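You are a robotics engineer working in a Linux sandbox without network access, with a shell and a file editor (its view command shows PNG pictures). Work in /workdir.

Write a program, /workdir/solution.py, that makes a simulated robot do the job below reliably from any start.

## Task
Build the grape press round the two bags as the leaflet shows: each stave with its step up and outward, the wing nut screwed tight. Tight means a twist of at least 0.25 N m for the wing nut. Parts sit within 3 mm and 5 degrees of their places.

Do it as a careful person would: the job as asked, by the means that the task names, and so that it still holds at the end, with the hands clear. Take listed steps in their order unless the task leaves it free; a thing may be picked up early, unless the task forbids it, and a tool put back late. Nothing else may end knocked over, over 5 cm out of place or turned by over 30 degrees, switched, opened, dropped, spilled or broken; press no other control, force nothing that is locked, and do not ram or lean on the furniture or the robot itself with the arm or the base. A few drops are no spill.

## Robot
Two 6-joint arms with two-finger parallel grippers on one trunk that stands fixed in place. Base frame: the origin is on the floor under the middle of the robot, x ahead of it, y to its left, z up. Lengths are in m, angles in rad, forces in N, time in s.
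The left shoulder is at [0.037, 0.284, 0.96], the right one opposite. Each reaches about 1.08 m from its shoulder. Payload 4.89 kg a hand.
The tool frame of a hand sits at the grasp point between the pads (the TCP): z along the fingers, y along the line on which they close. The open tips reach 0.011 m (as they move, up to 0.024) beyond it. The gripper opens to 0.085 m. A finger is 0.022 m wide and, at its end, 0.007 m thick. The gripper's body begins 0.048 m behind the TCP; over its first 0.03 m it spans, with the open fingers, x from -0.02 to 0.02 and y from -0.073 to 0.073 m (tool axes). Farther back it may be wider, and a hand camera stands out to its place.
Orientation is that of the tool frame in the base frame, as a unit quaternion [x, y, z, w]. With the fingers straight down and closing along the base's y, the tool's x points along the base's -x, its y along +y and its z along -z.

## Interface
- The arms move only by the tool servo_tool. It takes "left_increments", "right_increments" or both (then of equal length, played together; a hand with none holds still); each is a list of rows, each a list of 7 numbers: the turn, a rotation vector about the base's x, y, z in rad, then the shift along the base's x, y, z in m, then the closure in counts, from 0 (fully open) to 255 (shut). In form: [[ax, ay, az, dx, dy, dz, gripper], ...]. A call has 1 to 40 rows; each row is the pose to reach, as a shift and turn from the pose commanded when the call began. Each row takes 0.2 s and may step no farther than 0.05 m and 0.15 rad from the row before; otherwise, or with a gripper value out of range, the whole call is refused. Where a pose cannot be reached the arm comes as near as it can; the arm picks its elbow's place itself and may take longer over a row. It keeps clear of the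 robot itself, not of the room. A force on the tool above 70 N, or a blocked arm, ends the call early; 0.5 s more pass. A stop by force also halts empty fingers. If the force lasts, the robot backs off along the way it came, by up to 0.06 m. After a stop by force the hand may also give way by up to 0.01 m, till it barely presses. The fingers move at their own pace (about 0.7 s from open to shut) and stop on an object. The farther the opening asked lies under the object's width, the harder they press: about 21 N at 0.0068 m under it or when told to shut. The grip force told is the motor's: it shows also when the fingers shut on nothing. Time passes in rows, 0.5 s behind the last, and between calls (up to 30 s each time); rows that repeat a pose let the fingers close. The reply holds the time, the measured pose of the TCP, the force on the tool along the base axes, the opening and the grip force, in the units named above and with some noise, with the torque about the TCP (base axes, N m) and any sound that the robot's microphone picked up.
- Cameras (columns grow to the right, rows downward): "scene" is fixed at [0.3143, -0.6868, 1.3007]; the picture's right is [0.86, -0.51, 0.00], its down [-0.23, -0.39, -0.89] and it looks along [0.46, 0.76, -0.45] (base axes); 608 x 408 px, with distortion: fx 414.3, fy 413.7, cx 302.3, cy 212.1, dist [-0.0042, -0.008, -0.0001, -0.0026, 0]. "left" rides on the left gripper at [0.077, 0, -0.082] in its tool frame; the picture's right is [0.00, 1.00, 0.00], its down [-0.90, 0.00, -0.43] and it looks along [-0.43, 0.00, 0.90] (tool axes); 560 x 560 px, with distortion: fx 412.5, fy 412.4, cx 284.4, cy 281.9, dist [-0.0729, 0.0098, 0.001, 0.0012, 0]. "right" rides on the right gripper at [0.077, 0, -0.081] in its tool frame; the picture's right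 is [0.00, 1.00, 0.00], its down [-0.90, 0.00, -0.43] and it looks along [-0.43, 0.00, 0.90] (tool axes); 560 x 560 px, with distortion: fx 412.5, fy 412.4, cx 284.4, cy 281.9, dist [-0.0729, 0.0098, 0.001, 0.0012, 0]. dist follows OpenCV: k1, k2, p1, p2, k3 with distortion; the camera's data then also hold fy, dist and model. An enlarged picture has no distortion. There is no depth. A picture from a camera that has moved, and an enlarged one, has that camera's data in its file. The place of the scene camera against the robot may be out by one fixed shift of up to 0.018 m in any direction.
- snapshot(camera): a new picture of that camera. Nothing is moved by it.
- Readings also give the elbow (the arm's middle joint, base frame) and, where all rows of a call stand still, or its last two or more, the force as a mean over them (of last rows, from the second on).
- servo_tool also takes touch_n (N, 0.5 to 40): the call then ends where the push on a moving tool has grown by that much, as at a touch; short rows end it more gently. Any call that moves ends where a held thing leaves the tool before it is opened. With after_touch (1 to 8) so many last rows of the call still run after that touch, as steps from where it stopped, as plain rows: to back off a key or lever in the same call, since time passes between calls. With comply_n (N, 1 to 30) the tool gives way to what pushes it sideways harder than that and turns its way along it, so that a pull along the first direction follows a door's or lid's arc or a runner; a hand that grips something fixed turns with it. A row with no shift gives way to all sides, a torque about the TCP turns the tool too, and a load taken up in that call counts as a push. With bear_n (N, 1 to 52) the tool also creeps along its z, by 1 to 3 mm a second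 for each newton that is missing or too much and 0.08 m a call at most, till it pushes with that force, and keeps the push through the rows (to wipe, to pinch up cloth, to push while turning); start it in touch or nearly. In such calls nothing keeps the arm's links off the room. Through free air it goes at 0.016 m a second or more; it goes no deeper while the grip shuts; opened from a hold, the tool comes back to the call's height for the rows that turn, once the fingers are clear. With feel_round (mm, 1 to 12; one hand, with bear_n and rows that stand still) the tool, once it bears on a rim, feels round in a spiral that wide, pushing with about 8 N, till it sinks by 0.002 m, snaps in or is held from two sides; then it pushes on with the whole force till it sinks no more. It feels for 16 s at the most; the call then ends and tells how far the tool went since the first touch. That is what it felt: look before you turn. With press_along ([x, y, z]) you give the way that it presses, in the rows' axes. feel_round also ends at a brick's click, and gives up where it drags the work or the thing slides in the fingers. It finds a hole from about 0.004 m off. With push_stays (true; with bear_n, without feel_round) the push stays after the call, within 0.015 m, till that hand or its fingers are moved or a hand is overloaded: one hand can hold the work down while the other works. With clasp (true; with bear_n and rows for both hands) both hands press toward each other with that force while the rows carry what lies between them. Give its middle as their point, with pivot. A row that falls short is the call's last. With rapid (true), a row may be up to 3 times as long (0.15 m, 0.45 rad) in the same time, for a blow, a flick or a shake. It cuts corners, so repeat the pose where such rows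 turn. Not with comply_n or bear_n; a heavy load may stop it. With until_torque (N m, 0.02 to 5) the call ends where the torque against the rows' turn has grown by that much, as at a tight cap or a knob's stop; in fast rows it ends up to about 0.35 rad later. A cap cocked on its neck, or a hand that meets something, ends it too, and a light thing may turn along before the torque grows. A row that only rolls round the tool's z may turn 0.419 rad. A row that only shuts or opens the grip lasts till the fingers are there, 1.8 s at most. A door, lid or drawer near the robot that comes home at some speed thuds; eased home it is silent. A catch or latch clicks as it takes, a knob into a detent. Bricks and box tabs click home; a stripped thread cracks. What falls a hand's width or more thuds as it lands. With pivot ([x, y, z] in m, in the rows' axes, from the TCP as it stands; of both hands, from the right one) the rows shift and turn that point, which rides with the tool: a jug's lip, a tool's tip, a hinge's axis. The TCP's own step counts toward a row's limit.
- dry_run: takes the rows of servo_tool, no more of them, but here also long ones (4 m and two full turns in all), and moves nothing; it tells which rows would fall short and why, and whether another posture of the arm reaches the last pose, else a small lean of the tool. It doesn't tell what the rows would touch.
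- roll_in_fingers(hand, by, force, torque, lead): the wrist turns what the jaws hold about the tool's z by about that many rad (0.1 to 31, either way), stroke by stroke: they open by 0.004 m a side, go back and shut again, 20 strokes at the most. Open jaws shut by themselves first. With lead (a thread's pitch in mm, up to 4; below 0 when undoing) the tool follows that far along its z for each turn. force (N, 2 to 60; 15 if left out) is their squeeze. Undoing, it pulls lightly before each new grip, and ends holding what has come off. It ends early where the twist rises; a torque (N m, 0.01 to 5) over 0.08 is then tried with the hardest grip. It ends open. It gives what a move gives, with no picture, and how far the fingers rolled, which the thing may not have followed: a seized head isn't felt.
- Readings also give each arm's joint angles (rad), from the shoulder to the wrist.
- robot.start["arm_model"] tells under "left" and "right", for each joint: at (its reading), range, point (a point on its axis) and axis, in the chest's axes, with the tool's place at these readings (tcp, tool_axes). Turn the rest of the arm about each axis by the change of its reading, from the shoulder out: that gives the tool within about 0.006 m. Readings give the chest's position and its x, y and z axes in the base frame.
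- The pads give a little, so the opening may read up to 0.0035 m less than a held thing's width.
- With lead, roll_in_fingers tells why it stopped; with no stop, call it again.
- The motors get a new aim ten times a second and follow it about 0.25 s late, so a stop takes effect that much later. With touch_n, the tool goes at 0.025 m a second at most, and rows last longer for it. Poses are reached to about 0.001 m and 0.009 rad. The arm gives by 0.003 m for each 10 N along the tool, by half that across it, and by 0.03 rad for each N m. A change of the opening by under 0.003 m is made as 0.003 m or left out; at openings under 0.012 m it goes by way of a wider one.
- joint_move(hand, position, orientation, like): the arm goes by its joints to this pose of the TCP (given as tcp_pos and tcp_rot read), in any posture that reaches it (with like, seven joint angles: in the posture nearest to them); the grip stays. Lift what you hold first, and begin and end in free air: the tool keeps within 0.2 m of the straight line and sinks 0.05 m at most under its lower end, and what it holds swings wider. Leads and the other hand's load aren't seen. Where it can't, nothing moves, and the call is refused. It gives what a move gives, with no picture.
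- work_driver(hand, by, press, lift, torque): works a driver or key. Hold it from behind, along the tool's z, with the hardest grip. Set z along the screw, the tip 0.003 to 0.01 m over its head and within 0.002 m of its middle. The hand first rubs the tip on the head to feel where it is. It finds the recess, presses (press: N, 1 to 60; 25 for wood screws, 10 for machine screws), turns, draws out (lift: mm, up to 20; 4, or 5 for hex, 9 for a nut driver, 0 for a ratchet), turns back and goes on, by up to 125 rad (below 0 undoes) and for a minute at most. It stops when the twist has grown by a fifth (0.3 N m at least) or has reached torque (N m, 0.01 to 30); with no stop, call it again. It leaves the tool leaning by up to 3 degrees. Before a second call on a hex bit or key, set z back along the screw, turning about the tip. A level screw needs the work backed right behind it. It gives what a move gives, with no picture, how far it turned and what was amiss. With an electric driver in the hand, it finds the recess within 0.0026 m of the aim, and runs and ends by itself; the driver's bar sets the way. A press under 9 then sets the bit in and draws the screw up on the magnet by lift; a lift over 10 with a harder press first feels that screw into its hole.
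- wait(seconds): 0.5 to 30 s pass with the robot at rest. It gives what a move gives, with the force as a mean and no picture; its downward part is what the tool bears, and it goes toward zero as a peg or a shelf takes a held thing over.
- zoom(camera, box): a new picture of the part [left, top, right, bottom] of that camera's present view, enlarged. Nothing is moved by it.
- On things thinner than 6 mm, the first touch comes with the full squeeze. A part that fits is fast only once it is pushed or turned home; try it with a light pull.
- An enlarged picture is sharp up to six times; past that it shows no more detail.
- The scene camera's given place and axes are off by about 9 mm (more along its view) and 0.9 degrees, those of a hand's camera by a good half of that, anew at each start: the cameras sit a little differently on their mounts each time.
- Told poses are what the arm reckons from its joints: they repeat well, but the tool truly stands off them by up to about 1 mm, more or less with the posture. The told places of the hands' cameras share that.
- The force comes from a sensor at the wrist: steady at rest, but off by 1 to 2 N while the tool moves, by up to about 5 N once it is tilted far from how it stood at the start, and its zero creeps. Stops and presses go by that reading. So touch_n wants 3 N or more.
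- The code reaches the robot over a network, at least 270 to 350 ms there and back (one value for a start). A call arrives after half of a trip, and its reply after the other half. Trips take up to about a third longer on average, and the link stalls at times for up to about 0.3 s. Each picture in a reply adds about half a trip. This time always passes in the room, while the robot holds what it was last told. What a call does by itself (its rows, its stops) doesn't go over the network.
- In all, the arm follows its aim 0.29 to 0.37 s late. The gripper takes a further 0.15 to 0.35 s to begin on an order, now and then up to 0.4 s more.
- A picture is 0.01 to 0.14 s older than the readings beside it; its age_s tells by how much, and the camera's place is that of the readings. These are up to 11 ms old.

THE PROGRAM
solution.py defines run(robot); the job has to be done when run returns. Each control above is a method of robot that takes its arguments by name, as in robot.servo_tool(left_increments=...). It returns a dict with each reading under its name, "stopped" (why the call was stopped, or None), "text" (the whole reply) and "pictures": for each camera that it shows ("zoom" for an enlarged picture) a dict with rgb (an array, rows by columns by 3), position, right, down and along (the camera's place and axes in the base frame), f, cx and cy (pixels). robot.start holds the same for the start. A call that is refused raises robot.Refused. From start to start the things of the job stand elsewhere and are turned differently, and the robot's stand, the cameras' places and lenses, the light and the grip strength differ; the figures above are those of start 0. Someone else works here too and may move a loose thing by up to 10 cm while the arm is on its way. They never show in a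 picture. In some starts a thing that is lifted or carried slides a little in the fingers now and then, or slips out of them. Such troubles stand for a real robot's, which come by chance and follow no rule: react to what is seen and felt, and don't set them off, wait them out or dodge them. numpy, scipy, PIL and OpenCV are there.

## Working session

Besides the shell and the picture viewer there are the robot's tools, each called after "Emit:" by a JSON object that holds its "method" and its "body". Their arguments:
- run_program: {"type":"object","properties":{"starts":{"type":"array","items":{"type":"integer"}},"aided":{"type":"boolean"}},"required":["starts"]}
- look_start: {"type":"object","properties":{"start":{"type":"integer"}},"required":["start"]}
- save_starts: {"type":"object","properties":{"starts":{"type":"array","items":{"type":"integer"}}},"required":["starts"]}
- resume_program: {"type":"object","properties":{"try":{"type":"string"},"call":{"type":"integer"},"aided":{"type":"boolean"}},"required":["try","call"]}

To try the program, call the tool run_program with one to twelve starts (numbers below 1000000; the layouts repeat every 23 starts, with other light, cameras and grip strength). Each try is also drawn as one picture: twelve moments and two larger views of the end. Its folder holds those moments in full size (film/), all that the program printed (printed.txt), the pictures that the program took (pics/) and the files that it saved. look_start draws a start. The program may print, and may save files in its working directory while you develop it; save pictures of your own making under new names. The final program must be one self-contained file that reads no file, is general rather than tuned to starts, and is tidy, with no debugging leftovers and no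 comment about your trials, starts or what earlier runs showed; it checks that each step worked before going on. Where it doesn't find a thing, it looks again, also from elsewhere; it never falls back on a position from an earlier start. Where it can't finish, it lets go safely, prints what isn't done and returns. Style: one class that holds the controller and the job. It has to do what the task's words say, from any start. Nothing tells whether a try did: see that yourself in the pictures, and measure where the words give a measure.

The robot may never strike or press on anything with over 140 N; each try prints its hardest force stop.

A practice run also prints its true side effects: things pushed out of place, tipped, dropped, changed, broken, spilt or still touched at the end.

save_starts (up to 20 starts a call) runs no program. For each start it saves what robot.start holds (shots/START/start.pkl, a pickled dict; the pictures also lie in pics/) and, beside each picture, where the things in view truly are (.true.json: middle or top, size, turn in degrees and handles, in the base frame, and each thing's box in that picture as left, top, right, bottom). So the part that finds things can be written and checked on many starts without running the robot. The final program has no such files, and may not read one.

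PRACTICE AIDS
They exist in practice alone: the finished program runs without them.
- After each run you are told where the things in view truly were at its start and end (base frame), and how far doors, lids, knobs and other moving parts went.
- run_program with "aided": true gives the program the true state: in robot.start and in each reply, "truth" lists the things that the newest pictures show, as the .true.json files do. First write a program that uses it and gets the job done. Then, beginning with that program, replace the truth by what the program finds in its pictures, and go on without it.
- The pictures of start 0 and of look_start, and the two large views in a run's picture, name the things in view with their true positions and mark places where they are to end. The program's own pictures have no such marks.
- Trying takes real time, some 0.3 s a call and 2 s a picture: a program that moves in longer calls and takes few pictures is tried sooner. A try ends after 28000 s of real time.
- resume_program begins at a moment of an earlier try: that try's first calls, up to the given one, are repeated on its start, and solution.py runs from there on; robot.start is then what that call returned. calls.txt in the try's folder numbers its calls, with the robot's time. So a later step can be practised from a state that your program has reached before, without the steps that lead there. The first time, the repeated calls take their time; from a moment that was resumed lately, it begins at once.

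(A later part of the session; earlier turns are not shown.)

```bash
cd /workdir && ls && wc -l src/* && cat src/00_head* src/05_init* src/10_geometry* src/20_arm*
```

```text
__pycache__
dev
pics
runs
shots
solution.py
src
start0
   60 src/00_head.py
   18 src/05_init.py
  124 src/10_geometry.py
  137 src/20_arm.py
  195 src/30_pictures.py
  218 src/40_finding.py
  140 src/45_strays.py
  172 src/50_planning.py
  213 src/60_handling.py
  114 src/70_job.py
    2 src/90_run.py
 1393 total
"""Builds the grape press: bags, staves, hoop, boards, block and wing nut, in the leaflet's order.

Every part is known as a set of convex pieces. These serve to find it in the hand cameras'
pictures (colour first, then its outline), to plan grips that are in reach and clear of the rest,
and to see how it sits in the fingers and in the press. Poses are 4 x 4 matrices in the base frame.
"""
from itertools import takewhile
from types import SimpleNamespace as Record

import cv2
import numpy as np
from numpy.linalg import inv, norm
from scipy.optimize import least_squares, linear_sum_assignment
from scipy.spatial import ConvexHull
from scipy.spatial.transform import Rotation

HANDS = ("left", "right")
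TABLE = 0.74                          # height of the table top
TABLE_EDGE = 0.605                    # its near edge
LEAFLET = 1.01                        # about where the leaflet's stand begins
AREA = (0.58, 1.16, -0.66, 0.78)      # where parts may lie: x from, x to, y from, y to

# The press, from the table up; its x axis points away from the spout.
FLOOR = 0.034
RING_TOP = 0.0535
SPINDLE_TOP = 0.181
THREAD_TOP = 0.170                    # where the nut comes to rest before it is turned
SOCKET_RADIUS = 0.061
BAG_TOP = FLOOR + 0.068
STEP_TOP = FLOOR + 0.084
STAVE_TOP = FLOOR + 0.108
BATTEN_TOP = BAG_TOP + 0.028
BLOCK_TOP = BATTEN_TOP + 0.030
STAVE_PITCH = 0.036                   # between the slots of a rack
RACK_FLOOR = 0.006
RACK_TOP = 0.0255
THREAD_PITCH = 0.002
TWIST = 0.25                          # that the nut needs, in N m

TRAVEL = TABLE + SPINDLE_TOP + 0.014  # nothing that travels hangs lower than this
SAG = 0.025                           # more, for a bare hand or a wide part, which may swing down
FULL_REACH = 0.808                    # from shoulder to wrist, with the elbow still a little bent
FULL_ROLL = 2.95                      # of the last joint, either way
OPEN = 0.085
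RELEASE = 0.005                       # how much wider than a part the fingers open to let it go
SURE = 0.6                            # the share of an outline that must lie on edges for a thing to count as seen
TRIES = 10                            # at getting one part to its place
SHIFTS = (0, 0.04, -0.04)             # of the viewpoints, from one look at the table to the next
SEARCH = np.array([(0, 0), (0, 0), (1, 0), (-1, 0), (0, 1), (0, -1), (2, 0), (-2, 0)])   # tries at a hole
LEANS = np.radians([0] + [side * lean for lean in (4, 7, 10, 14, 18, 23, 28, 34, 40, 46) for side in (1, -1)])
SLANTS = (0, -0.13, 0.13, -0.24, 0.24)

COUNT = {"rack": 2, "board": 2, "block": 1, "bag": 2, "hoop": 1, "nut": 1, "stave": 12}
ENTRY = {"bag": RING_TOP, "stave": RING_TOP, "hoop": STAVE_TOP, "board": STAVE_TOP,
         "block": SPINDLE_TOP, "nut": SPINDLE_TOP}      # where a part's foot meets its guides
COLOUR = {"press": "red", "nut": "red", "bag": "purple", "hoop": "black",
          "stave": "wood", "board": "wood", "block": "wood", "rack": "wood"}


class GrapePress:
    def __init__(self, robot):
        self.robot = robot
        self.shapes = self.part_shapes()
        self.tool, self.width, self.reading = {}, {}, None
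        self.note(robot.start)
        self.opening = dict.fromkeys(HANDS, OPEN)           # as ordered
        self.held = dict.fromkeys(HANDS)                    # the part in a hand, and its pose in the tool frame
        self.shoulder = {hand: np.add(robot.start["chest position"], robot.start["arm_model"][hand]["point"][0])
                         for hand in HANDS}
        self.mount = {hand: inv(self.tool[hand]) @ self.told_camera(robot.start["pictures"][hand]) for hand in HANDS}
        self.mount_error = {hand: np.eye(4) for hand in HANDS}
        self.calibrated = set()
        self.grey = {}
        self.clouds = {}
        self.random = np.random.default_rng(0)
        self.press = {}                                     # its pose as each arm reckons it
        self.things = []                                    # all else on the table

    # ------------------------------------------------------------------ geometry

    @staticmethod
    def pose(at=(0, 0, 0), yaw=0.0, turn=None):
        """A pose from a position and a yaw, or a rotation vector."""
        T = np.eye(4)
        T[:3, :3] = cv2.Rodrigues(np.array((0, 0, yaw) if turn is None else turn, float))[0]
        T[:3, 3] = at
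        return T

    @staticmethod
    def put(T, points):
        return np.asarray(points, float) @ T[:3, :3].T + T[:3, 3]

    @staticmethod
    def turn_of(T):
        return Rotation.from_matrix(T[:3, :3]).as_rotvec()

    @staticmethod
    def yaw_of(T):
        return np.arctan2(T[1, 0], T[0, 0])

    @classmethod
    def near(cls, A, B, distance, angle):
        return norm(A[:3, 3] - B[:3, 3]) < distance and norm(cls.turn_of(inv(A) @ B)) < angle

    @staticmethod
    def wrap(angle):
        return (angle + np.pi) % (2 * np.pi) - np.pi

    @staticmethod
    def prism(outline, low, high):
        """Corners of an upright prism, from measures in mm."""
        return np.array([(x, y, z) for z in (low, high) for x, y in outline]) / 1000

    @classmethod
    def box(cls, xs, ys, zs):
        return cls.prism([(x, y) for x in xs for y in ys], *zs)

    @staticmethod
    def arc(radius, corners, half=np.pi):
        angles = np.linspace(-half, half, corners + 1)
        return np.c_[radius * np.cos(angles), radius * np.sin(angles)]

    @classmethod
    def part_shapes(cls):
        """Convex pieces of each kind of thing. Bags and boards have their origin on the press's axis."""
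        prism, box, arc = cls.prism, cls.box, cls.arc

        def segment(radius, flat):
            return arc(radius, 16, np.arccos(flat / radius))

        inner, outer = arc(64.2, 36), arc(66.7, 36)
        spout = prism(arc(6, 12), -117, -90)[:, [2, 0, 1]] + (0, 0, 0.035)
        wing = np.r_[box((-4, 4), (15, 26.5), (12, 30.5)), box((-2, 2), (13, 29), (12, 30.5)),
                     box((-2, 2), (15, 26.5), (9.5, 33))]
        sack = arc(1, 20, np.pi / 2)
        feet = [cls.put(cls.pose(yaw=k * 2 * np.pi / 3), box((70, 122), (-11, 11), (0, 4))) for k in range(3)]
        return {
            "press": [np.r_[prism(arc(96, 48), 32, 47.4), prism(arc(90, 48), 27, 32)],
                      cls.put(cls.pose(yaw=np.pi / 12), prism(arc(72, 12), 30, RING_TOP * 1000)),
                      prism(arc(7, 12), 30, SPINDLE_TOP * 1000), spout] + feet,
            "bag": [np.r_[prism(sack * (38.3, 46.6) + (10.4, 0), 3.5, 62), prism(sack * (36, 45) + (11, 0), 1, 64.6),
                          prism(sack * (20, 25) + (13, 0), 0, 66.6)]],
            "tie": [prism(arc(4.7, 16) + (24, 0), 64.7, 68.2),
                    prism(np.r_[arc(0.75, 6) + (24.3, -6.3), arc(0.75, 6) + (28.3, -21.3)], 66.4, 67.2)],
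            "stave": [box((-5, 5), (-12.5, 12.5), (0, 84)),
                      np.r_[box((-5, 1), (-12.5, 12.5), (84, 103)), box((-5, -2), (-12.5, 12.5), (103, 108))]],
            "rack": [box((-21, 21), (-104.7, 104.7), (0, 25.5))],
            "hoop": [prism(np.r_[inner[k:k + 2], outer[k:k + 2]], 0, 15.5) for k in range(36)]
                    + [box((-5.8, 5.8), (side * 66, side * 89.6), (0.5, 15)) for side in (-1, 1)],
            "board": [prism(segment(53.4, 8.8), 0, 11.6), box((18, 30), (-30, 30), (11.6, 27.4))],
            "block": [prism(arc(29, 32), 0, 30)],
            "nut": [prism(arc(20, 24), 0, 4.7), prism(arc(14, 24), 4.7, 26)] + [wing, wing * (1, -1, 1)],
        }

    @staticmethod
    def tip(width):
        """How far the finger tips reach beyond the tool's centre point at this opening."""
        return np.sqrt(0.0575 ** 2 - (width / 2 - 0.0055) ** 2) - 0.033

    @classmethod
    def hand_shape(cls, width):
        """Convex pieces of the hand at this opening, in the tool frame; the two pads come first."""
        box, y, z = cls.box, width * 500, cls.tip(width) * 1000
        elbow_y, elbow_z = np.interp(y, (0, 20, 42.5), (56, 62, 63)), np.interp(y, (0, 20, 42.5), (-63, -74, -87))
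        knuckle = box((-14.5, 14.5), (y + 1, y + 14), (z - 50, z - 38))
        joint = box((-14.5, 14.5), (y + 19, y + 31), (z - 57, z - 45))
        finger = [box((-11, 11), (y, y + 7.5), (z - 38, z)),
                  box((-7.5, 7.5), (y + 7, y + 13), (z - 38, z - 6)), np.r_[knuckle, joint],
                  np.r_[knuckle, box((-19.5, 19.5), (7, 20), (-84, -62))],
                  np.r_[joint, box((-14, 14), (elbow_y - 24, elbow_y + 7), (elbow_z - 7, elbow_z + 6))]]
        return [piece * (1, side, 1) for piece in finger for side in (1, -1)] + [
            np.r_[box((-18, 18), (-23, 23), (-60, -48)), box((-21, 21), (-44, 44), (-105, -76))],
            cls.prism(cls.arc(41, 12), -200, -92), cls.prism(cls.arc(62, 12), -300, -185),
            box((-57, -28), (-18, 18), (-130, -88)), box((35, 102), (-16, 16), (-130, -84))]

    @staticmethod
    def surface(piece, step):
        """Points spread over the faces of a convex piece, its corners among them."""
        points = [piece]
        for a, b, c in piece[ConvexHull(piece).simplices]:
            count = int(max(norm(b - a), norm(c - a), norm(c - b)) / step) + 1
            u, v = np.mgrid[:count + 1, :count + 1]
            points.append(a + (np.outer(u[u + v <= count], b - a) + np.outer(v[u + v <= count], c - a)) / count)
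        points = np.vstack(points)
        return np.vstack([piece, points[np.unique(np.round(points / step), axis=0, return_index=True)[1]]])

    @staticmethod
    def walls(pieces):
        """Pieces as they hinder a hand that comes from above: the lines round each one's plan, and its top."""
        return [(ConvexHull(piece[:, :2]).equations, piece[:, 2].max()) for piece in pieces]

    @staticmethod
    def room(points, walls):
        """The least level distance from the points to what stands higher than they are; below zero if they meet."""
        points = points[np.argsort(points[:, 2])]
        room = 0.05
        for lines, top in walls:
            lower = points[:np.searchsorted(points[:, 2], top + 0.0004), :2]
            if len(lower):
                room = min(room, (lines[:, :2] @ lower.T + lines[:, 2:]).max(axis=0).min())
        return room

    # ------------------------------------------------------------------ the arms

    def note(self, reading):
        self.reading = reading
        for hand in HANDS:
            turn = Rotation.from_quat(reading[hand + "_tcp_rot"]).as_rotvec()
            self.tool[hand] = self.pose(reading[hand + "_tcp_pos"], turn=turn)
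            self.width[hand] = max(reading[hand + "_width"], 0.0)
        return reading

    @classmethod
    def tool_pose(cls, at, yaw=0.0, lean=(0, 0)):
        """Fingers down and the camera on the robot's side, turned by yaw, then leant by a level rotation vector."""
        return cls.pose(at, turn=(*lean, 0)) @ cls.pose(yaw=yaw) @ np.diag([-1.0, 1, -1, 1])

    def posture(self, hand, T):
        """The distance from shoulder to wrist and the last joint's roll that a tool pose takes, and the arm's heading."""
        axis = T[..., :3, 2]
        wrist = T[..., :3, 3] - 0.242 * axis - self.shoulder[hand]
        aside = np.arcsin(0.134 / np.maximum(norm(wrist[..., :2], axis=-1), 0.2))
        heading = np.arctan2(wrist[..., 1], wrist[..., 0]) + (aside if hand == "left" else -aside)
        ahead = np.stack([np.cos(heading), np.sin(heading), 0 * heading], axis=-1)
        link = np.cross(axis, np.cross((0, 0, 1), ahead))
        link /= norm(link, axis=-1, keepdims=True)
        wrist = wrist - 0.1 * link
        roll = np.arctan2(-(link * T[..., :3, 1]).sum(-1), -(link * T[..., :3, 0]).sum(-1))
        return np.hypot((wrist * ahead).sum(-1), wrist[..., 2]), roll, heading

    def reaches(self, hand, T, spare=0.0):
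        stretch, roll, _ = self.posture(hand, T)
        return (stretch < FULL_REACH - spare) & (abs(roll) < FULL_ROLL)

    def lowest(self, hand):
        """Points in the tool frame that may hang lowest: the pads, the camera and what is held."""
        pieces = self.hand_shape(self.width[hand])
        points = pieces[:4] + pieces[-2:]
        if self.held[hand]:
            points.append(self.put(self.held[hand].seat, np.vstack(self.shapes[self.held[hand].part.kind])))
        return np.vstack(points)

    def within_reach(self, hand, T, points):
        """The pose, leant away from the shoulder about its lowest point as far as the arm's length asks."""
        leant = T
        for angle in np.arange(0.01, 0.8, 0.01):
            stretch, _, heading = self.posture(hand, leant)
            if stretch <= FULL_REACH:
                break
            hanging = self.put(T, points)
            foot = hanging[hanging[:, 2] < hanging[:, 2].min() + 0.004].mean(axis=0)
            leant = self.pose(foot, turn=angle * np.array([np.sin(heading), -np.cos(heading), 0])) @ self.pose(-foot) @ T
            leant[2, 3] += max(0, hanging[:, 2].min() - self.put(leant, points)[:, 2].min() - 0.002)
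        return leant

    def raised(self, hand, T, level=None):
        """The pose moved up, where need be, till nothing on the hand hangs below that level, or that of travel."""
        if level is None:
            level = TRAVEL + (0 if self.held[hand] and self.held[hand].part.kind == "stave" else SAG)
        return self.above(T, max(0, level - self.put(T, self.lowest(hand))[:, 2].min()))

    def way(self, hand, goals, step, turn=0.1, start=None):
        """Poses from the present one through the goals, the wrist rolling within its range."""
        def numbers(T):
            swing = np.cross((0, 0, -1), T[:3, 2])
            lean = swing * np.arccos(np.clip(-T[2, 2], -1, 1)) / max(norm(swing), 1e-9)
            yaw = self.yaw_of(self.pose(turn=-lean) @ T @ np.diag([-1.0, 1, -1, 1]))
            _, roll, heading = self.posture(hand, T)
            return np.r_[T[:3, 3], heading + roll + self.wrap(yaw - heading - roll), lean[:2]]

        poses, points, here = [], self.lowest(hand), numbers(self.tool[hand] if start is None else start)
        for goal in goals:
            there = numbers(goal)
            count = int(max(norm((there - here)[:3]) / step, norm((there - here)[3:]) / turn)) + 1
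            for v in np.linspace(here, there, count + 1)[1:]:
                poses.append(self.within_reach(hand, self.tool_pose(v[:3], v[3], v[4:]), points))
            here = there
        return poses

    def play(self, ways, **options):
        """Runs the hands through their poses, together; a number among them sets a new opening."""
        longest = (0.14, 0.42) if options.get("rapid") else (0.048, 0.145)
        ways = {hand: list(way) for hand, way in ways.items()}
        while any(ways.values()):
            rows = {}
            for hand, way in ways.items():
                start, last, rows[hand] = self.tool[hand], np.zeros(6), []
                while way and len(rows[hand]) < 36:
                    goal = way.pop(0)
                    if np.isscalar(goal):
                        self.opening[hand], row = goal, last
                    else:
                        turn = self.turn_of(goal @ inv(start))
                        other = turn * (1 - 2 * np.pi / max(norm(turn), 1e-9))
                        row = np.r_[min(turn, other, key=lambda t: norm(t - last[:3])), goal[:3, 3] - start[:3, 3]]
                    count = int(max(norm((row - last)[3:]) / longest[0], norm((row - last)[:3]) / longest[1])) + 1
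                    rows[hand] += [[*map(float, r), self.closure(hand)] for r in np.linspace(last, row, count + 1)[1:]]
                    last = row
                    if norm(last[:3]) > 3.6:
                        break
            length = max(map(len, rows.values()))
            increments = {hand + "_increments": r + r[-1:] * (length - len(r)) for hand, r in rows.items() if r}
            if self.note(self.robot.servo_tool(**increments, **options))["stopped"]:
                break
        return self.reading["stopped"]

    def closure(self, hand):
        return int(round(255 * (1 - np.clip(self.opening[hand], 0, OPEN) / OPEN)))

    def travel(self, goals):
        """Brings hands to these poses by a way that clears the things on the table. Tells whether they got there."""
        ways = {hand: [] for hand in goals}
        for hand, goal in goals.items():
            corners = [self.tool[hand], self.raised(hand, self.tool[hand]), self.raised(hand, goal), goal]
            for start, end in zip(corners, corners[1:]):
                if not np.allclose(start, end, atol=1e-3):
                    leg = self.way(hand, [end], 0.055, 0.3, start)
                    ways[hand] += leg + leg[-1:]
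        self.play(ways, rapid=True)
        return all(self.near(self.tool[hand], way[-1], 0.01, 0.1) for hand, way in ways.items() if way)

    def park(self, hand):
        """Takes a hand out of the other's way."""
        aside = self.tool_pose((0.60, 0.55 if hand == "left" else -0.55, 1.10))
        return self.near(self.tool[hand], aside, 0.02, 0.2) or self.travel({hand: aside})

    def go(self, hand, goal):
        """Brings one hand to a pose, once the other is out of its way."""
        return self.park(HANDS[hand == "left"]) and self.travel({hand: goal})

    def withdraw(self):
        """Opens and parks both hands, beginning with the one that is farther across."""
        self.opening = dict.fromkeys(HANDS, OPEN)
        for hand in sorted(HANDS, key=lambda hand: self.tool[hand][1, 3] / self.shoulder[hand][1]):
            self.park(hand)

    def above(self, T, height):
        return self.pose((0, 0, height)) @ T
```

```bash
cd /workdir && cat src/50_planning*
```

```text
    # ------------------------------------------------------------------ planning grips

    @staticmethod
    def bites(kind, upright):
        """Where the pads may take a part.

        Each is a point between the pads, the angle from the part's x axis along which they close, the width
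        there and how far below the point the tips go (all in mm and degrees), and a cost.
        """
        if kind == "bag":
            widths = {y: np.sqrt(50 ** 2 - max(abs(y) - 11, 0) ** 2) - 9 for y in (0, -22, 22, -24, 24)}
            return [((9 + width / 2, y, z), 0, width, 12, abs(y) / 6 + extra)
                    for y, width in widths.items() for z, extra in ((40, 0), (48, 1), (56, 2.5))]
        if kind == "stave":
            return [((-2, 0, 94), 0, 6, 8.5, 0)] * upright + [
                ((0, 0, z), angle, width, depth, cost + 2 * (depth < 9)) for angle, width in ((0, 10), (90, 25))
                for z, cost in ((70, 4), (54, 5), (38, 7), (96, 6)) if angle or z < 84
                for depth in ((9,) if upright else (9, 3.2))]
        if kind == "hoop":
            return [((0, y, 9), 0, 11.6, 7.5, abs(y) / 4 - 20) for y in (-80, 80, -83, 83)] + [
                ((65.5 * np.cos(a), 65.5 * np.sin(a), 9), np.degrees(a), 4, 7.5, 3)
                for a in np.radians((0, 30, 55, 125, 150, 180, 210, 235, 305, 330))]
        if kind == "board":
            return [((x, 0, 21), 90, 60, 7.5, abs(x - 24) / 5) for x in (24, 20)] + [
                ((24, y, 21), 0, 12, 7.5, abs(y) / 12) for y in (0, -18, 18, -20, 20)]
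        if kind == "block":
            return [((0, 0, 20), angle, 58, 11, 0) for angle in range(0, 180, 30)]
        return [((0, 0, 17), 0, 28, 10, 0), ((0, 0, 22), 90, 58, 10, 4)]

    def holds(self, part, rough=False):
        """Ways to take a part as it lies, as tool poses in the part's frame.

        The tool may lean about the line on which it closes. A slant of that line itself lengthens the reach.
        The pads then bring a thin part in line with them, but leave a wide one as it stands: that is a rough grip.
        """
        holds, middle = [], self.middle(part.kind, part.pose)
        for point, angle, width, depth, cost in self.bites(part.kind, bool(part.pose[2, 2] > 0.85)):
            bite = part.pose @ self.pose(np.divide(point, 1000), np.radians(angle))
            width, depth = width / 1000, min(depth / 1000, bite[2, 3] - TABLE - 0.0015)
            if abs(bite[2, 0]) > 0.55:
                continue
            for side in (1, -1):
                frame, level = bite.copy(), np.cross(side * bite[:3, 0], (0, 0, -1))
                level /= norm(level)
                frame[:3, :3] = np.c_[level, side * bite[:3, 0], np.cross(level, side * bite[:3, 0])]
                out_of_sight = 100 * max(0, (frame[:3, 3] - middle) @ level - 0.02)
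                for slant in SLANTS if part.kind != "stave" and (rough or width < 0.02) else (0,):
                    short = 0 if part.kind == "bag" else (width / 2 + 0.016) * abs(slant)
                    if 2 * depth - short - width / 2 * abs(slant) < 0.006:
                        continue
                    for lean in LEANS:
                        beyond = (depth - short - 0.011 * abs(np.sin(lean))) / np.cos(lean)
                        leant = self.pose(turn=(0, lean, 0)) @ self.pose((0, 0, beyond - self.tip(width)))
                        approach = inv(part.pose) @ frame @ self.pose(turn=(slant, 0, 0)) @ leant
                        holds.append(Record(bite=inv(part.pose) @ frame, width=width, slant=abs(slant), approach=approach,
                                            grip=approach if width > 0.02 else inv(part.pose) @ frame @ leant,
                                            cost=cost + out_of_sight + (slant / 0.06) ** 2, taking=None))
        return holds

    def strain(self, hand, T):
        """A cost for tool poses that lean or come near the arm's limits; infinite beyond them."""
        stretch, roll, _ = self.posture(hand, self.above(T, 0.04))
        lean = np.arccos(np.clip(-T[..., 2, 2], -1, 1))
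        cost = (lean / 0.4) ** 2 + (roll / 2.6) ** 4 + np.exp((stretch - FULL_REACH) / 0.015) + stretch
        return np.where((stretch < FULL_REACH) & (abs(roll) < FULL_ROLL) & (lean < 0.95), cost, np.inf)

    def options(self, part, places, holds):
        """Grips that are in reach both where the part lies and at one of these places; the cheapest first."""
        if not holds:
            return []
        approaches = part.pose @ np.array([hold.approach for hold in holds])
        grips, costs = np.array([hold.grip for hold in holds]), np.array([hold.cost for hold in holds])
        options = []
        for hand in HANDS:
            taking = costs + self.strain(hand, approaches)
            for place in places:
                total = taking + self.strain(hand, self.press[hand] @ place @ grips)
                options += [(total[k], hand, k, place) for k in np.flatnonzero(np.isfinite(total))]
        return sorted(options, key=lambda option: option[0])

    def clearance(self, T, opening, walls):
        """How close the hand comes to things at this pose."""
        key = round(opening, 3)
        if key not in self.clouds:
            self.clouds[key] = np.vstack([self.surface(piece, 0.003 if piece[:, 2].max() > -0.08 else 0.01)
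                                          for piece in self.hand_shape(key)])
        points = self.put(T, self.clouds[key])
        return self.room(points, walls) if points[:, 2].min() > TABLE + 0.0008 else -1

    def cramp(self, T, opening, walls):
        """A cost for want of room; infinite if there is too little."""
        room = self.clearance(T, opening, walls)
        return np.inf if room < 0.0012 else (max(0.006 - room, 0) / 0.003) ** 2

    def taking(self, part, hold, walls, others):
        """A cost for want of room round a grip, and the opening to come with. The shut pads must meet nothing else."""
        T = part.pose @ hold.approach
        cost, opening = min((self.cramp(T, hold.width + gap, walls) + extra, hold.width + gap)
                            for gap, extra in ((0.02, 0), (0.012, 0.5)))
        return (cost if cost < np.inf and self.clearance(T, hold.width, others) > 0.001 else np.inf), opening

    def plan(self, part, places, holds=None):
        """The best way for one hand to bring a part to one of these places, or None."""
        holds = self.holds(part) if holds is None else holds
        best, tested = Record(cost=np.inf), 0
        options = self.options(part, places, holds)
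        near_part = self.walls(self.surroundings("left", part.pose[:3, 3], radius=0.28))
        beside_part = self.walls(self.surroundings("left", self.middle(part.kind, part.pose), part, 0.08))
        near_place = self.walls(self.surroundings("left", (self.press["left"] @ places[0])[:3, 3], part, 0.28))
        for cost, hand, k, place in options:
            if cost >= best.cost or tested > 600:
                break
            hold = holds[k]
            hold.taking = hold.taking or self.taking(part, hold, near_part, beside_part)
            cost += hold.taking[0]
            if cost < best.cost:
                cost += self.cramp(self.press[hand] @ place @ hold.grip, hold.width + RELEASE, near_place)
                tested += 1
            if cost < best.cost:
                best = Record(cost=cost, part=part, hand=hand, hold=hold, opening=hold.taking[1], place=place, final=True)
        return best if best.cost < np.inf else None

    def stations(self, part, rests=None):
        """Free spots on the table, the handiest first, each with the poses in which a part can be set down there."""
        rests = rests or [self.pose(yaw=yaw) for yaw in np.arange(8) * np.pi / 4]
        rests = [self.pose(-self.middle(part.kind, T)) @ T for T in rests]
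        rests = [self.above(T, -np.vstack(self.pieces(part.kind, T))[:, 2].min()) for T in rests]
        radius = norm(np.vstack(self.pieces(part.kind, rests[0]))[:, :2], axis=1).max()
        disc = np.pad(np.vstack([self.arc(r, 36) for r in np.linspace(0, radius, 5)]), ((0, 0), (0, 1)))
        walls = self.walls(self.surroundings("left", self.press["left"][:3, 3], part, 1.0))
        spots = [spot for spot in self.table_grid((TABLE_EDGE + 0.025 + radius, 0.92, -0.5, 0.56), 0.03, 0).reshape(-1, 3)
                 if self.room(disc + spot, walls) > 0.03]
        handy = (part.pose[:3, 3] + 2 * self.press["left"][:3, 3]) / 3 - (0.15, 0, 0)
        spots.sort(key=lambda spot: norm(spot - handy))
        return [[inv(self.press["left"]) @ self.pose(spot) @ T for T in rests] for spot in spots]

    def detour(self, part, places, rests=None):
        """A plan that stands the part at a station from which it can go on to one of these places, or None.

        With rests, it lays the part down in one of these ways first.
        """
        lying, holds = part.pose, self.holds(part, rough=True)
        for station in self.stations(part, rests)[:40]:
            plan = self.plan(part, station, holds)
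            if plan:
                part.pose = self.press[plan.hand] @ plan.place
                onward, part.pose = (self.detour if rests else self.plan)(part, places), lying
                if onward:
                    plan.cost, plan.final = plan.cost + onward.cost + 1, False
                    return plan

    def rescue(self, part, places):
        """A plan for a part that has fallen or sits badly, or None. A stave may have to be laid top first."""
        flat = [self.pose(yaw=yaw) @ self.pose(turn=(0, -np.pi / 2, 0)) @ self.pose(yaw=roll)
                for yaw in (-0.8, 0.8) for roll in np.arange(4) * np.pi / 2]
        return (self.plan(part, places) or self.detour(part, places)
                or (self.detour(part, places, flat) if part.kind == "stave" else None))

    def lands(self, hand, place):
        """Whether the hand can set the part down at this place, as the part really sits in it."""
        held = self.held[hand]
        T = self.press[hand] @ place @ inv(held.seat)
        walls = self.walls(self.surroundings(hand, T[:3, 3], held.part, 0.28))
        return self.reaches(hand, self.above(T, 0.02)) and self.clearance(T, held.hold.width + RELEASE, walls) > -0.001

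    def retreat(self, plan):
        """A plan that brings the part in the hand to a station, or None."""
        for station in self.stations(plan.part):
            for place in sorted(station, key=lambda T: norm(self.turn_of(inv(T) @ plan.place))):
                if self.lands(plan.hand, place):
                    return Record(part=plan.part, hand=plan.hand, place=place, final=False)
```

```bash
cd /workdir && cat src/60_handling* src/70_job* src/90_run*
```

```text
    # ------------------------------------------------------------------ taking and setting down

    def feel_to(self, hand, goals, step=0.005, touch=6):
        """Moves slowly through these poses; ends early at a touch."""
        return self.play({hand: self.way(hand, goals, step)}, touch_n=touch)

    def let_go(self, hand, opening, rise=0.045):
        """Opens the fingers and draws them straight up."""
        self.held[hand] = None
        way = self.way(hand, [self.above(self.tool[hand], rise)], 0.012)
        self.play({hand: [opening, opening] + way})

    def holding(self, hand):
        hold = self.held[hand] and self.held[hand].hold
        return hold and max(hold.width - 0.0055, 0.0007) < self.width[hand] < hold.width + 0.0035 + 0.04 * hold.slant

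    def way_out(self, hand, part):
        """The level shift that a part needs, before it is lifted, to come out from under the press's bowl or spout."""
        points = np.vstack([self.surface(piece, 0.006) for piece in self.pieces(part.kind, part.pose)])
        points = points[points[:, 2] < TABLE + FLOOR - 0.004]
        outward = (self.middle(part.kind, part.pose) - self.press[hand][:3, 3]) * (1, 1, 0)
        bowl = self.walls(self.pieces("press", self.press[hand])[:4])
        others = self.walls(self.surroundings(hand, part.pose[:3, 3], part, with_press=False))
        if len(points) and self.room(points, bowl) < 0.003:
            for distance in np.arange(0.004, 0.05, 0.004):
                for turn in (0, 0.5, -0.5, 1, -1):
                    shift = self.put(self.pose(yaw=turn), outward) * distance / norm(outward)
                    if self.room(points + shift, bowl + others) > 0.005:
                        return shift
        return np.zeros(3)

    def inward(self, hand, T):
        """The pose, moved in from the table's edge as far as there is room for the hand and what it holds."""
        held = self.held[hand]
        points = np.vstack([self.surface(piece, 0.006) for piece in self.pieces(held.part.kind, held.seat)])
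        walls = self.walls(self.surroundings(hand, T[:3, 3], held.part, 0.3))
        while T[0, 3] < TABLE_EDGE + 0.1:
            moved = self.pose((0.01, 0, 0)) @ T
            if min(self.room(self.put(moved, points), walls), self.clearance(moved, self.width[hand], walls)) < 0.012:
                break
            T = moved
        return T

    def take(self, plan):
        """Looks at the part once more from close by, grips it and lifts it."""
        hand, part, hold = plan.hand, plan.part, plan.hold
        top = np.vstack(self.pieces(part.kind, part.pose))[:, 2].max()
        self.opening[hand] = plan.opening
        if not self.go(hand, self.raised(hand, part.pose @ hold.approach, max(top + 0.03, TABLE + 0.08))):
            return False
        pose, support = self.best_fit([self.look(hand)], part.kind, part.pose, (0,), part, 0.004, (16, 10, 6, 3, 2))
        shift, part.pose = norm(self.middle(part.kind, pose) - self.middle(part.kind, part.pose)), pose
        if support < 0.45 or shift > 0.006:
            return False
        goal = pose @ hold.approach
        self.feel_to(hand, [self.raised(hand, goal, top + 0.012), goal])
        if norm(self.tool[hand][:3, 3] - goal[:3, 3]) > 0.004:
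            self.let_go(hand, plan.opening)
            return False
        self.play({hand: [0.0]})
        # The pads centre the part and bring it in line; along them it stays as it was.
        missed = inv(goal) @ self.tool[hand]
        missed = self.pose(missed[:3, 3] * (1, 0, 1), turn=self.turn_of(missed) * (0, 1, 0))
        self.held[hand] = Record(part=part, hold=hold, seat=inv(hold.grip @ missed))
        aside = self.pose(self.way_out(hand, part)) @ self.tool[hand]
        if self.holding(hand) and not np.allclose(aside, self.tool[hand]):
            self.feel_to(hand, [self.above(self.tool[hand], 0.005), self.above(aside, 0.005)], touch=12)
        if self.holding(hand):
            lifted = self.above(self.tool[hand], 0.03)
            self.play({hand: self.way(hand, [lifted], 0.008) + self.way(hand, [self.inward(hand, lifted)], 0.02, start=lifted)})
        if not self.holding(hand):
            self.let_go(hand, plan.opening)
        return self.held[hand] is not None

    def sight_held(self, hand, view):
        """Sees how the part sits in the fingers: it may have slid along the pads, or swung between them."""
        held = self.held[hand]
        kind, T = held.part.kind, view.tool @ held.seat
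        frame = view.tool.copy()
        frame[:3, 3] = (T @ held.hold.bite)[:3, 3]
        firm = np.array((0.0015, 0.001, 0.002, 0.01 + held.hold.slant / 4, 0.04, 0.015))
        loose = firm * (3.5 if held.hold.width > 0.02 else (3.5, 1, 3.5, 1, 3.5, 1))

        def refit(slide, swing):
            start = self.above(frame @ self.pose(turn=(0, swing, 0)) @ inv(frame) @ T, -slide)
            return self.fit([view], kind, start, loose, (24, 16, 10, 5, 3, 2), frame=frame)

        best = self.fit([view], kind, T, firm, (16, 10, 5, 3, 2), frame=frame)
        for slides, swings in (((0, 0.01), (0, 0.15, -0.15)), ((0.02, 0.03), (0, 0.2, -0.2)),
                               ((0, 0.01), (0.35, -0.35, 0.55, -0.55, 0.75, -0.75))):
            if best[1] < 0.7:
                fits = [refit(slide, swing) for slide in slides for swing in swings]
                best = max([best] + [fit for fit in fits if fit[1] > best[1] + 0.15], key=lambda fit: fit[1])
        if best[1] > 0.4:
            held.seat = inv(view.tool) @ best[0]
        return best[1]

    def sight_press(self, hand, view):
        """The press's pose as this view has it, which spares a held part the errors of the camera and the arm."""
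        held = self.held[hand]
        others = self.surroundings(hand, self.press[hand][:3, 3], held and held.part, 0.2, with_press=False)
        others += self.pieces(held.part.kind, view.tool @ held.seat) if held else []
        T, support = self.fit([view], "press", self.press[hand], (0.001, 0.001, 1e-5, 1e-5, 1e-5, 0.002), (4, 2, 1.5), others)
        return T if support > 0.4 else self.press[hand]

    def insert(self, plan):
        """Brings the held part to its place and lowers it into its guides, or to its station. Tells whether it's down."""
        hand, place, kind = plan.hand, plan.place, plan.part.kind
        held, press = self.held[hand], self.press[hand]
        entry = ENTRY[kind] - place[2, 3] if plan.final else 0.005

        def goal(height, aside=(0, 0)):
            return self.above(press @ place @ self.pose((*aside, 0)) @ inv(held.seat), height)

        if not self.go(hand, self.raised(hand, goal(entry + 0.02))):
            return False
        for count, aside in enumerate(SEARCH * (0.0012 if kind == "stave" else 0.002)):
            if not self.holding(hand):
                break
            seen = self.sight_held(hand, self.look(hand)) > 0.4
            if count > 1 and not seen or not self.lands(hand, place):
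                break
            self.feel_to(hand, [self.raised(hand, goal(entry + 0.02)), goal(entry + 0.005)])
            if not self.holding(hand):
                break
            if plan.final:
                press = self.sight_press(hand, self.look(hand))
            within = goal(max(entry - 0.004, 0), aside)
            self.play({hand: self.way(hand, [goal(entry + 0.003, aside), within], 0.002)
                       + self.way(hand, [goal(-0.002)], 0.005, start=within)}, touch_n=8)
            if self.holding(hand) and (self.tool[hand][2, 3] - goal(0)[2, 3] < 0.005 or not plan.final):
                plan.part.pose = press @ place
                return True
            self.feel_to(hand, [self.above(self.tool[hand], 0.004), goal(entry + 0.005)], touch=25)
            self.play({hand: self.way(hand, [self.raised(hand, goal(entry + 0.02))], 0.012)})
        return False

    def release(self, hand):
        self.let_go(hand, max(self.held[hand].hold.width, self.width[hand], 0.008) + RELEASE)

    def put_back(self, hand):
        """Lowers the held part where it was taken, till it touches, and lets it go."""
        goal = self.held[hand].part.pose @ inv(self.held[hand].seat)
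        self.go(hand, self.raised(hand, goal))
        self.feel_to(hand, [self.above(goal, -0.002)])
        self.release(hand)

    def seated(self, views, part):
        """Whether these views show the part where it was put."""
        hand = views[0].hand
        middle = self.pose(self.middle(part.kind, np.eye(4)))
        T, support = self.fit(views, part.kind, part.pose, (0.002, 0.002, 0.001, 0.02, 0.02, 0.05), (6, 4, 2),
                              self.surroundings(hand, part.pose[:3, 3], part))
        return support > 0.5 and self.near(T @ middle, part.pose @ middle, 0.0035, 0.085)

    # ------------------------------------------------------------------ the wing nut

    def twist(self, hand):
        """The torque with which the nut resists being screwed down."""
        return self.reading[hand + "_wrist_torque"][2]

    def turning(self, hand, step):
        """Poses that turn the held nut clockwise about the spindle, as far as the wrist and one call go."""
        axis = self.pose(self.tool[hand][:3, 3] if self.tool[hand][2, 2] < -0.9999 else self.press[hand][:3, 3])
        poses = [axis @ self.pose(yaw=-k * step) @ inv(axis) @ self.tool[hand] for k in range(1, 36)]
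        return list(takewhile(lambda T: self.reaches(hand, T) and self.posture(hand, T)[1] > -2.75, poses))

    def snug(self, hand):
        """Turns on in small steps, feeling the twist at rest after each. Tells whether it has become enough."""
        for count in range(20):
            poses = self.turning(hand, 0.02)
            if not poses or not self.holding(hand) or count > 5 and self.twist(hand) < 0.4 * TWIST:
                break
            self.play({hand: poses[:1] * 4})
            if self.twist(hand) > 1.5 * TWIST:
                return True
        return False

    def regrip(self, hand, nut):
        """Opens round the wings, turns back, looks where the nut is and takes its hub again."""
        hub = self.pose((0, 0, 0.007 + self.tip(0.028))) @ self.tool_pose((0, 0, 0), np.pi / 2)

        def grip():
            grips = [nut.pose @ self.pose(yaw=yaw) @ hub for yaw in (0, np.pi)]
            return max(grips, key=lambda T: self.posture(hand, T)[1] if self.reaches(hand, T) else -np.inf)

        if self.held[hand]:
            T, self.held[hand] = self.tool[hand] @ self.held[hand].seat, None
            nut.pose = self.pose((*nut.pose[:2, 3], T[2, 3]), self.yaw_of(T))
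        self.play({hand: [0.072]})
        self.play({hand: self.way(hand, [grip()], 0.005, 0.3)}, rapid=True)
        view, spread = self.look(hand), (0.0005, 0.0005, 0.003, 1e-5, 1e-5, 0.3)
        T, support = max((self.fit([view], "nut", nut.pose @ self.pose(yaw=yaw), spread, (24, 16, 10, 5, 3, 2))
                          for yaw in np.arange(6) * np.pi / 6), key=lambda fit: fit[1])
        if support > 0.4:
            nut.pose = T
            self.play({hand: self.way(hand, [grip()], 0.005) + [0.0]})
            self.held[hand] = Record(part=nut, hold=Record(width=0.028, slant=0), seat=inv(self.tool[hand]) @ T)

    def tighten(self, hand):
        """Screws the held nut down, stroke by stroke. Tells whether it lies on the block with the twist asked for."""
        nut, tight = self.held[hand].part, False
        for _ in range(60):
            gap = nut.pose[2, 3] - TABLE - BLOCK_TOP
            poses = self.turning(hand, 0.14 if gap > 0.0015 else 0.04) if self.holding(hand) else []
            if len(poses) < 3:
                self.regrip(hand, nut)
            elif self.play({hand: poses}, bear_n=3, until_torque=0.6 * TWIST) and self.snug(hand):
                tight = gap < 0.004
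                break
        self.let_go(hand, 0.072)
        return tight

    # ------------------------------------------------------------------ the job

    def choose(self, kind, places):
        """The part and the plan for the first of these places, leaving parts that suit the later ones."""
        parts = []
        for part in [thing for thing in self.every(kind) if not thing.placed]:
            in_press = norm((self.middle(kind, part.pose) - self.press["left"][:3, 3])[:2]) < SOCKET_RADIUS + 0.015
            if part.pose[2, 2] > 0.995 and not in_press:
                parts.append(part)
                continue
            # What has fallen or sits badly comes first, as it may be in the way.
            plan = self.rescue(part, places[0])
            if plan or in_press:
                return plan
        holds = [self.holds(part) for part in parts]
        costs = np.full((len(parts), len(places)), 50.0)
        for i, part in enumerate(parts):
            crowding = 2 * np.exp((0.1 - norm((part.pose - self.press["left"])[:2, 3])) / 0.04)
            for j, alike in enumerate(places):
                options = self.options(part, alike, holds[i])
                costs[i, j] = (options[0][0] if options else 50) + crowding * j
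        totals = []
        for i in range(len(parts)):
            rest = np.delete(costs, i, axis=0)[:, 1:]
            totals.append(costs[i, 0] + rest[linear_sum_assignment(rest)].sum())
        plans = []
        for way_round in (self.plan, self.detour):
            for i in np.argsort(totals):
                plans += filter(None, [way_round(parts[i], places[0])])
                if plans and plans[-1].cost < 10:
                    return plans[-1]
        return min(plans, key=lambda plan: plan.cost, default=None)

    def deliver(self, plan):
        """Brings the part in the hand to its place or, where it won't go in, to a station.

        Tells whether it is where it was meant to be left. The nut stays in the hand, to be screwed down.
        """
        hand, part = plan.hand, plan.part
        down = self.insert(plan)
        if not down and self.holding(hand):
            plan = self.retreat(plan)
            down = plan and self.insert(plan)
        if not self.holding(hand):
            self.let_go(hand, OPEN, 0)
            return False
        if not down:
            self.put_back(hand)
            return False
        if plan.final and part.kind == "nut":
            part.placed = True
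            return True
        self.release(hand)
        if plan.final:
            part.placed = self.seated([self.look(hand)], part) or self.seated(self.close_views(part.pose[:3, 3]), part)
        return part.placed or not plan.final

    def install(self, kind, places):
        """Puts a part at the first of these places; where something is amiss, it looks round and begins anew."""
        for _ in range(TRIES):
            plan = self.choose(kind, places)
            if not (plan and self.take(plan) and self.deliver(plan)):
                self.look_round(plan and plan.part)
            elif plan.part.placed:
                return True
        return False

    def steps(self):
        """The leaflet's steps: a kind of part and its places in the press, each with the poses that are alike."""
        def sides(height):
            return [self.pose((0, 0, height), yaw) for yaw in (0, np.pi)]

        def any_turn(height):
            return [self.pose((0, 0, height), yaw) for yaw in np.arange(6) * np.pi / 3]

        sockets = [self.pose(yaw=(k - 3) * np.pi / 6) @ self.pose((SOCKET_RADIUS, 0, FLOOR)) for k in range(12)]
        off_rib = self.pose((0.0006, 0, 0))
        return [("bag", [[T @ off_rib] for T in sides(FLOOR)]), ("stave", [[T] for T in sockets]),
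                ("hoop", [sides(STEP_TOP)]), ("board", [[T] for T in sides(BAG_TOP)]),
                ("block", [any_turn(BATTEN_TOP)]), ("nut", [any_turn(THREAD_TOP)])]

    def prepare(self):
        """Finds the press and the parts."""
        for shift in SHIFTS:
            views = self.survey(shift)
            first = [self.view_of(hand, self.robot.start["pictures"][hand]) for hand in HANDS]
            for hand in HANDS:
                self.balance([view for view in first + views if view.hand == hand])
            if self.find_press(first + views):
                self.look_round(views=views)
                return True
        return False

    def build(self):
        """Does the job, and tells what of it is left undone."""
        todo, tight = [(kind, places[k:]) for kind, places in self.steps() for k in range(len(places))], False
        try:
            found = self.prepare()
            while found and todo and self.install(*todo[0]):
                del todo[0]
            tight = not todo and self.tighten(next(filter(self.held.get, HANDS)))
        except self.robot.Refused as refusal:
            print("The robot refused a move:", refusal)
        for hand in filter(self.held.get, HANDS):
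            if self.held[hand].part.placed:
                self.release(hand)
            else:
                self.put_back(hand)
        self.withdraw()
        kinds = [kind for kind, _ in todo]
        left = [f"{kinds.count(kind)} x {kind}" for kind in dict.fromkeys(kinds)] + ["tightening the wing nut"]
        print("The press is built and the wing nut is tight." if tight else "Not done: " + ", ".join(left))


def run(robot):
    GrapePress(robot).build()
```

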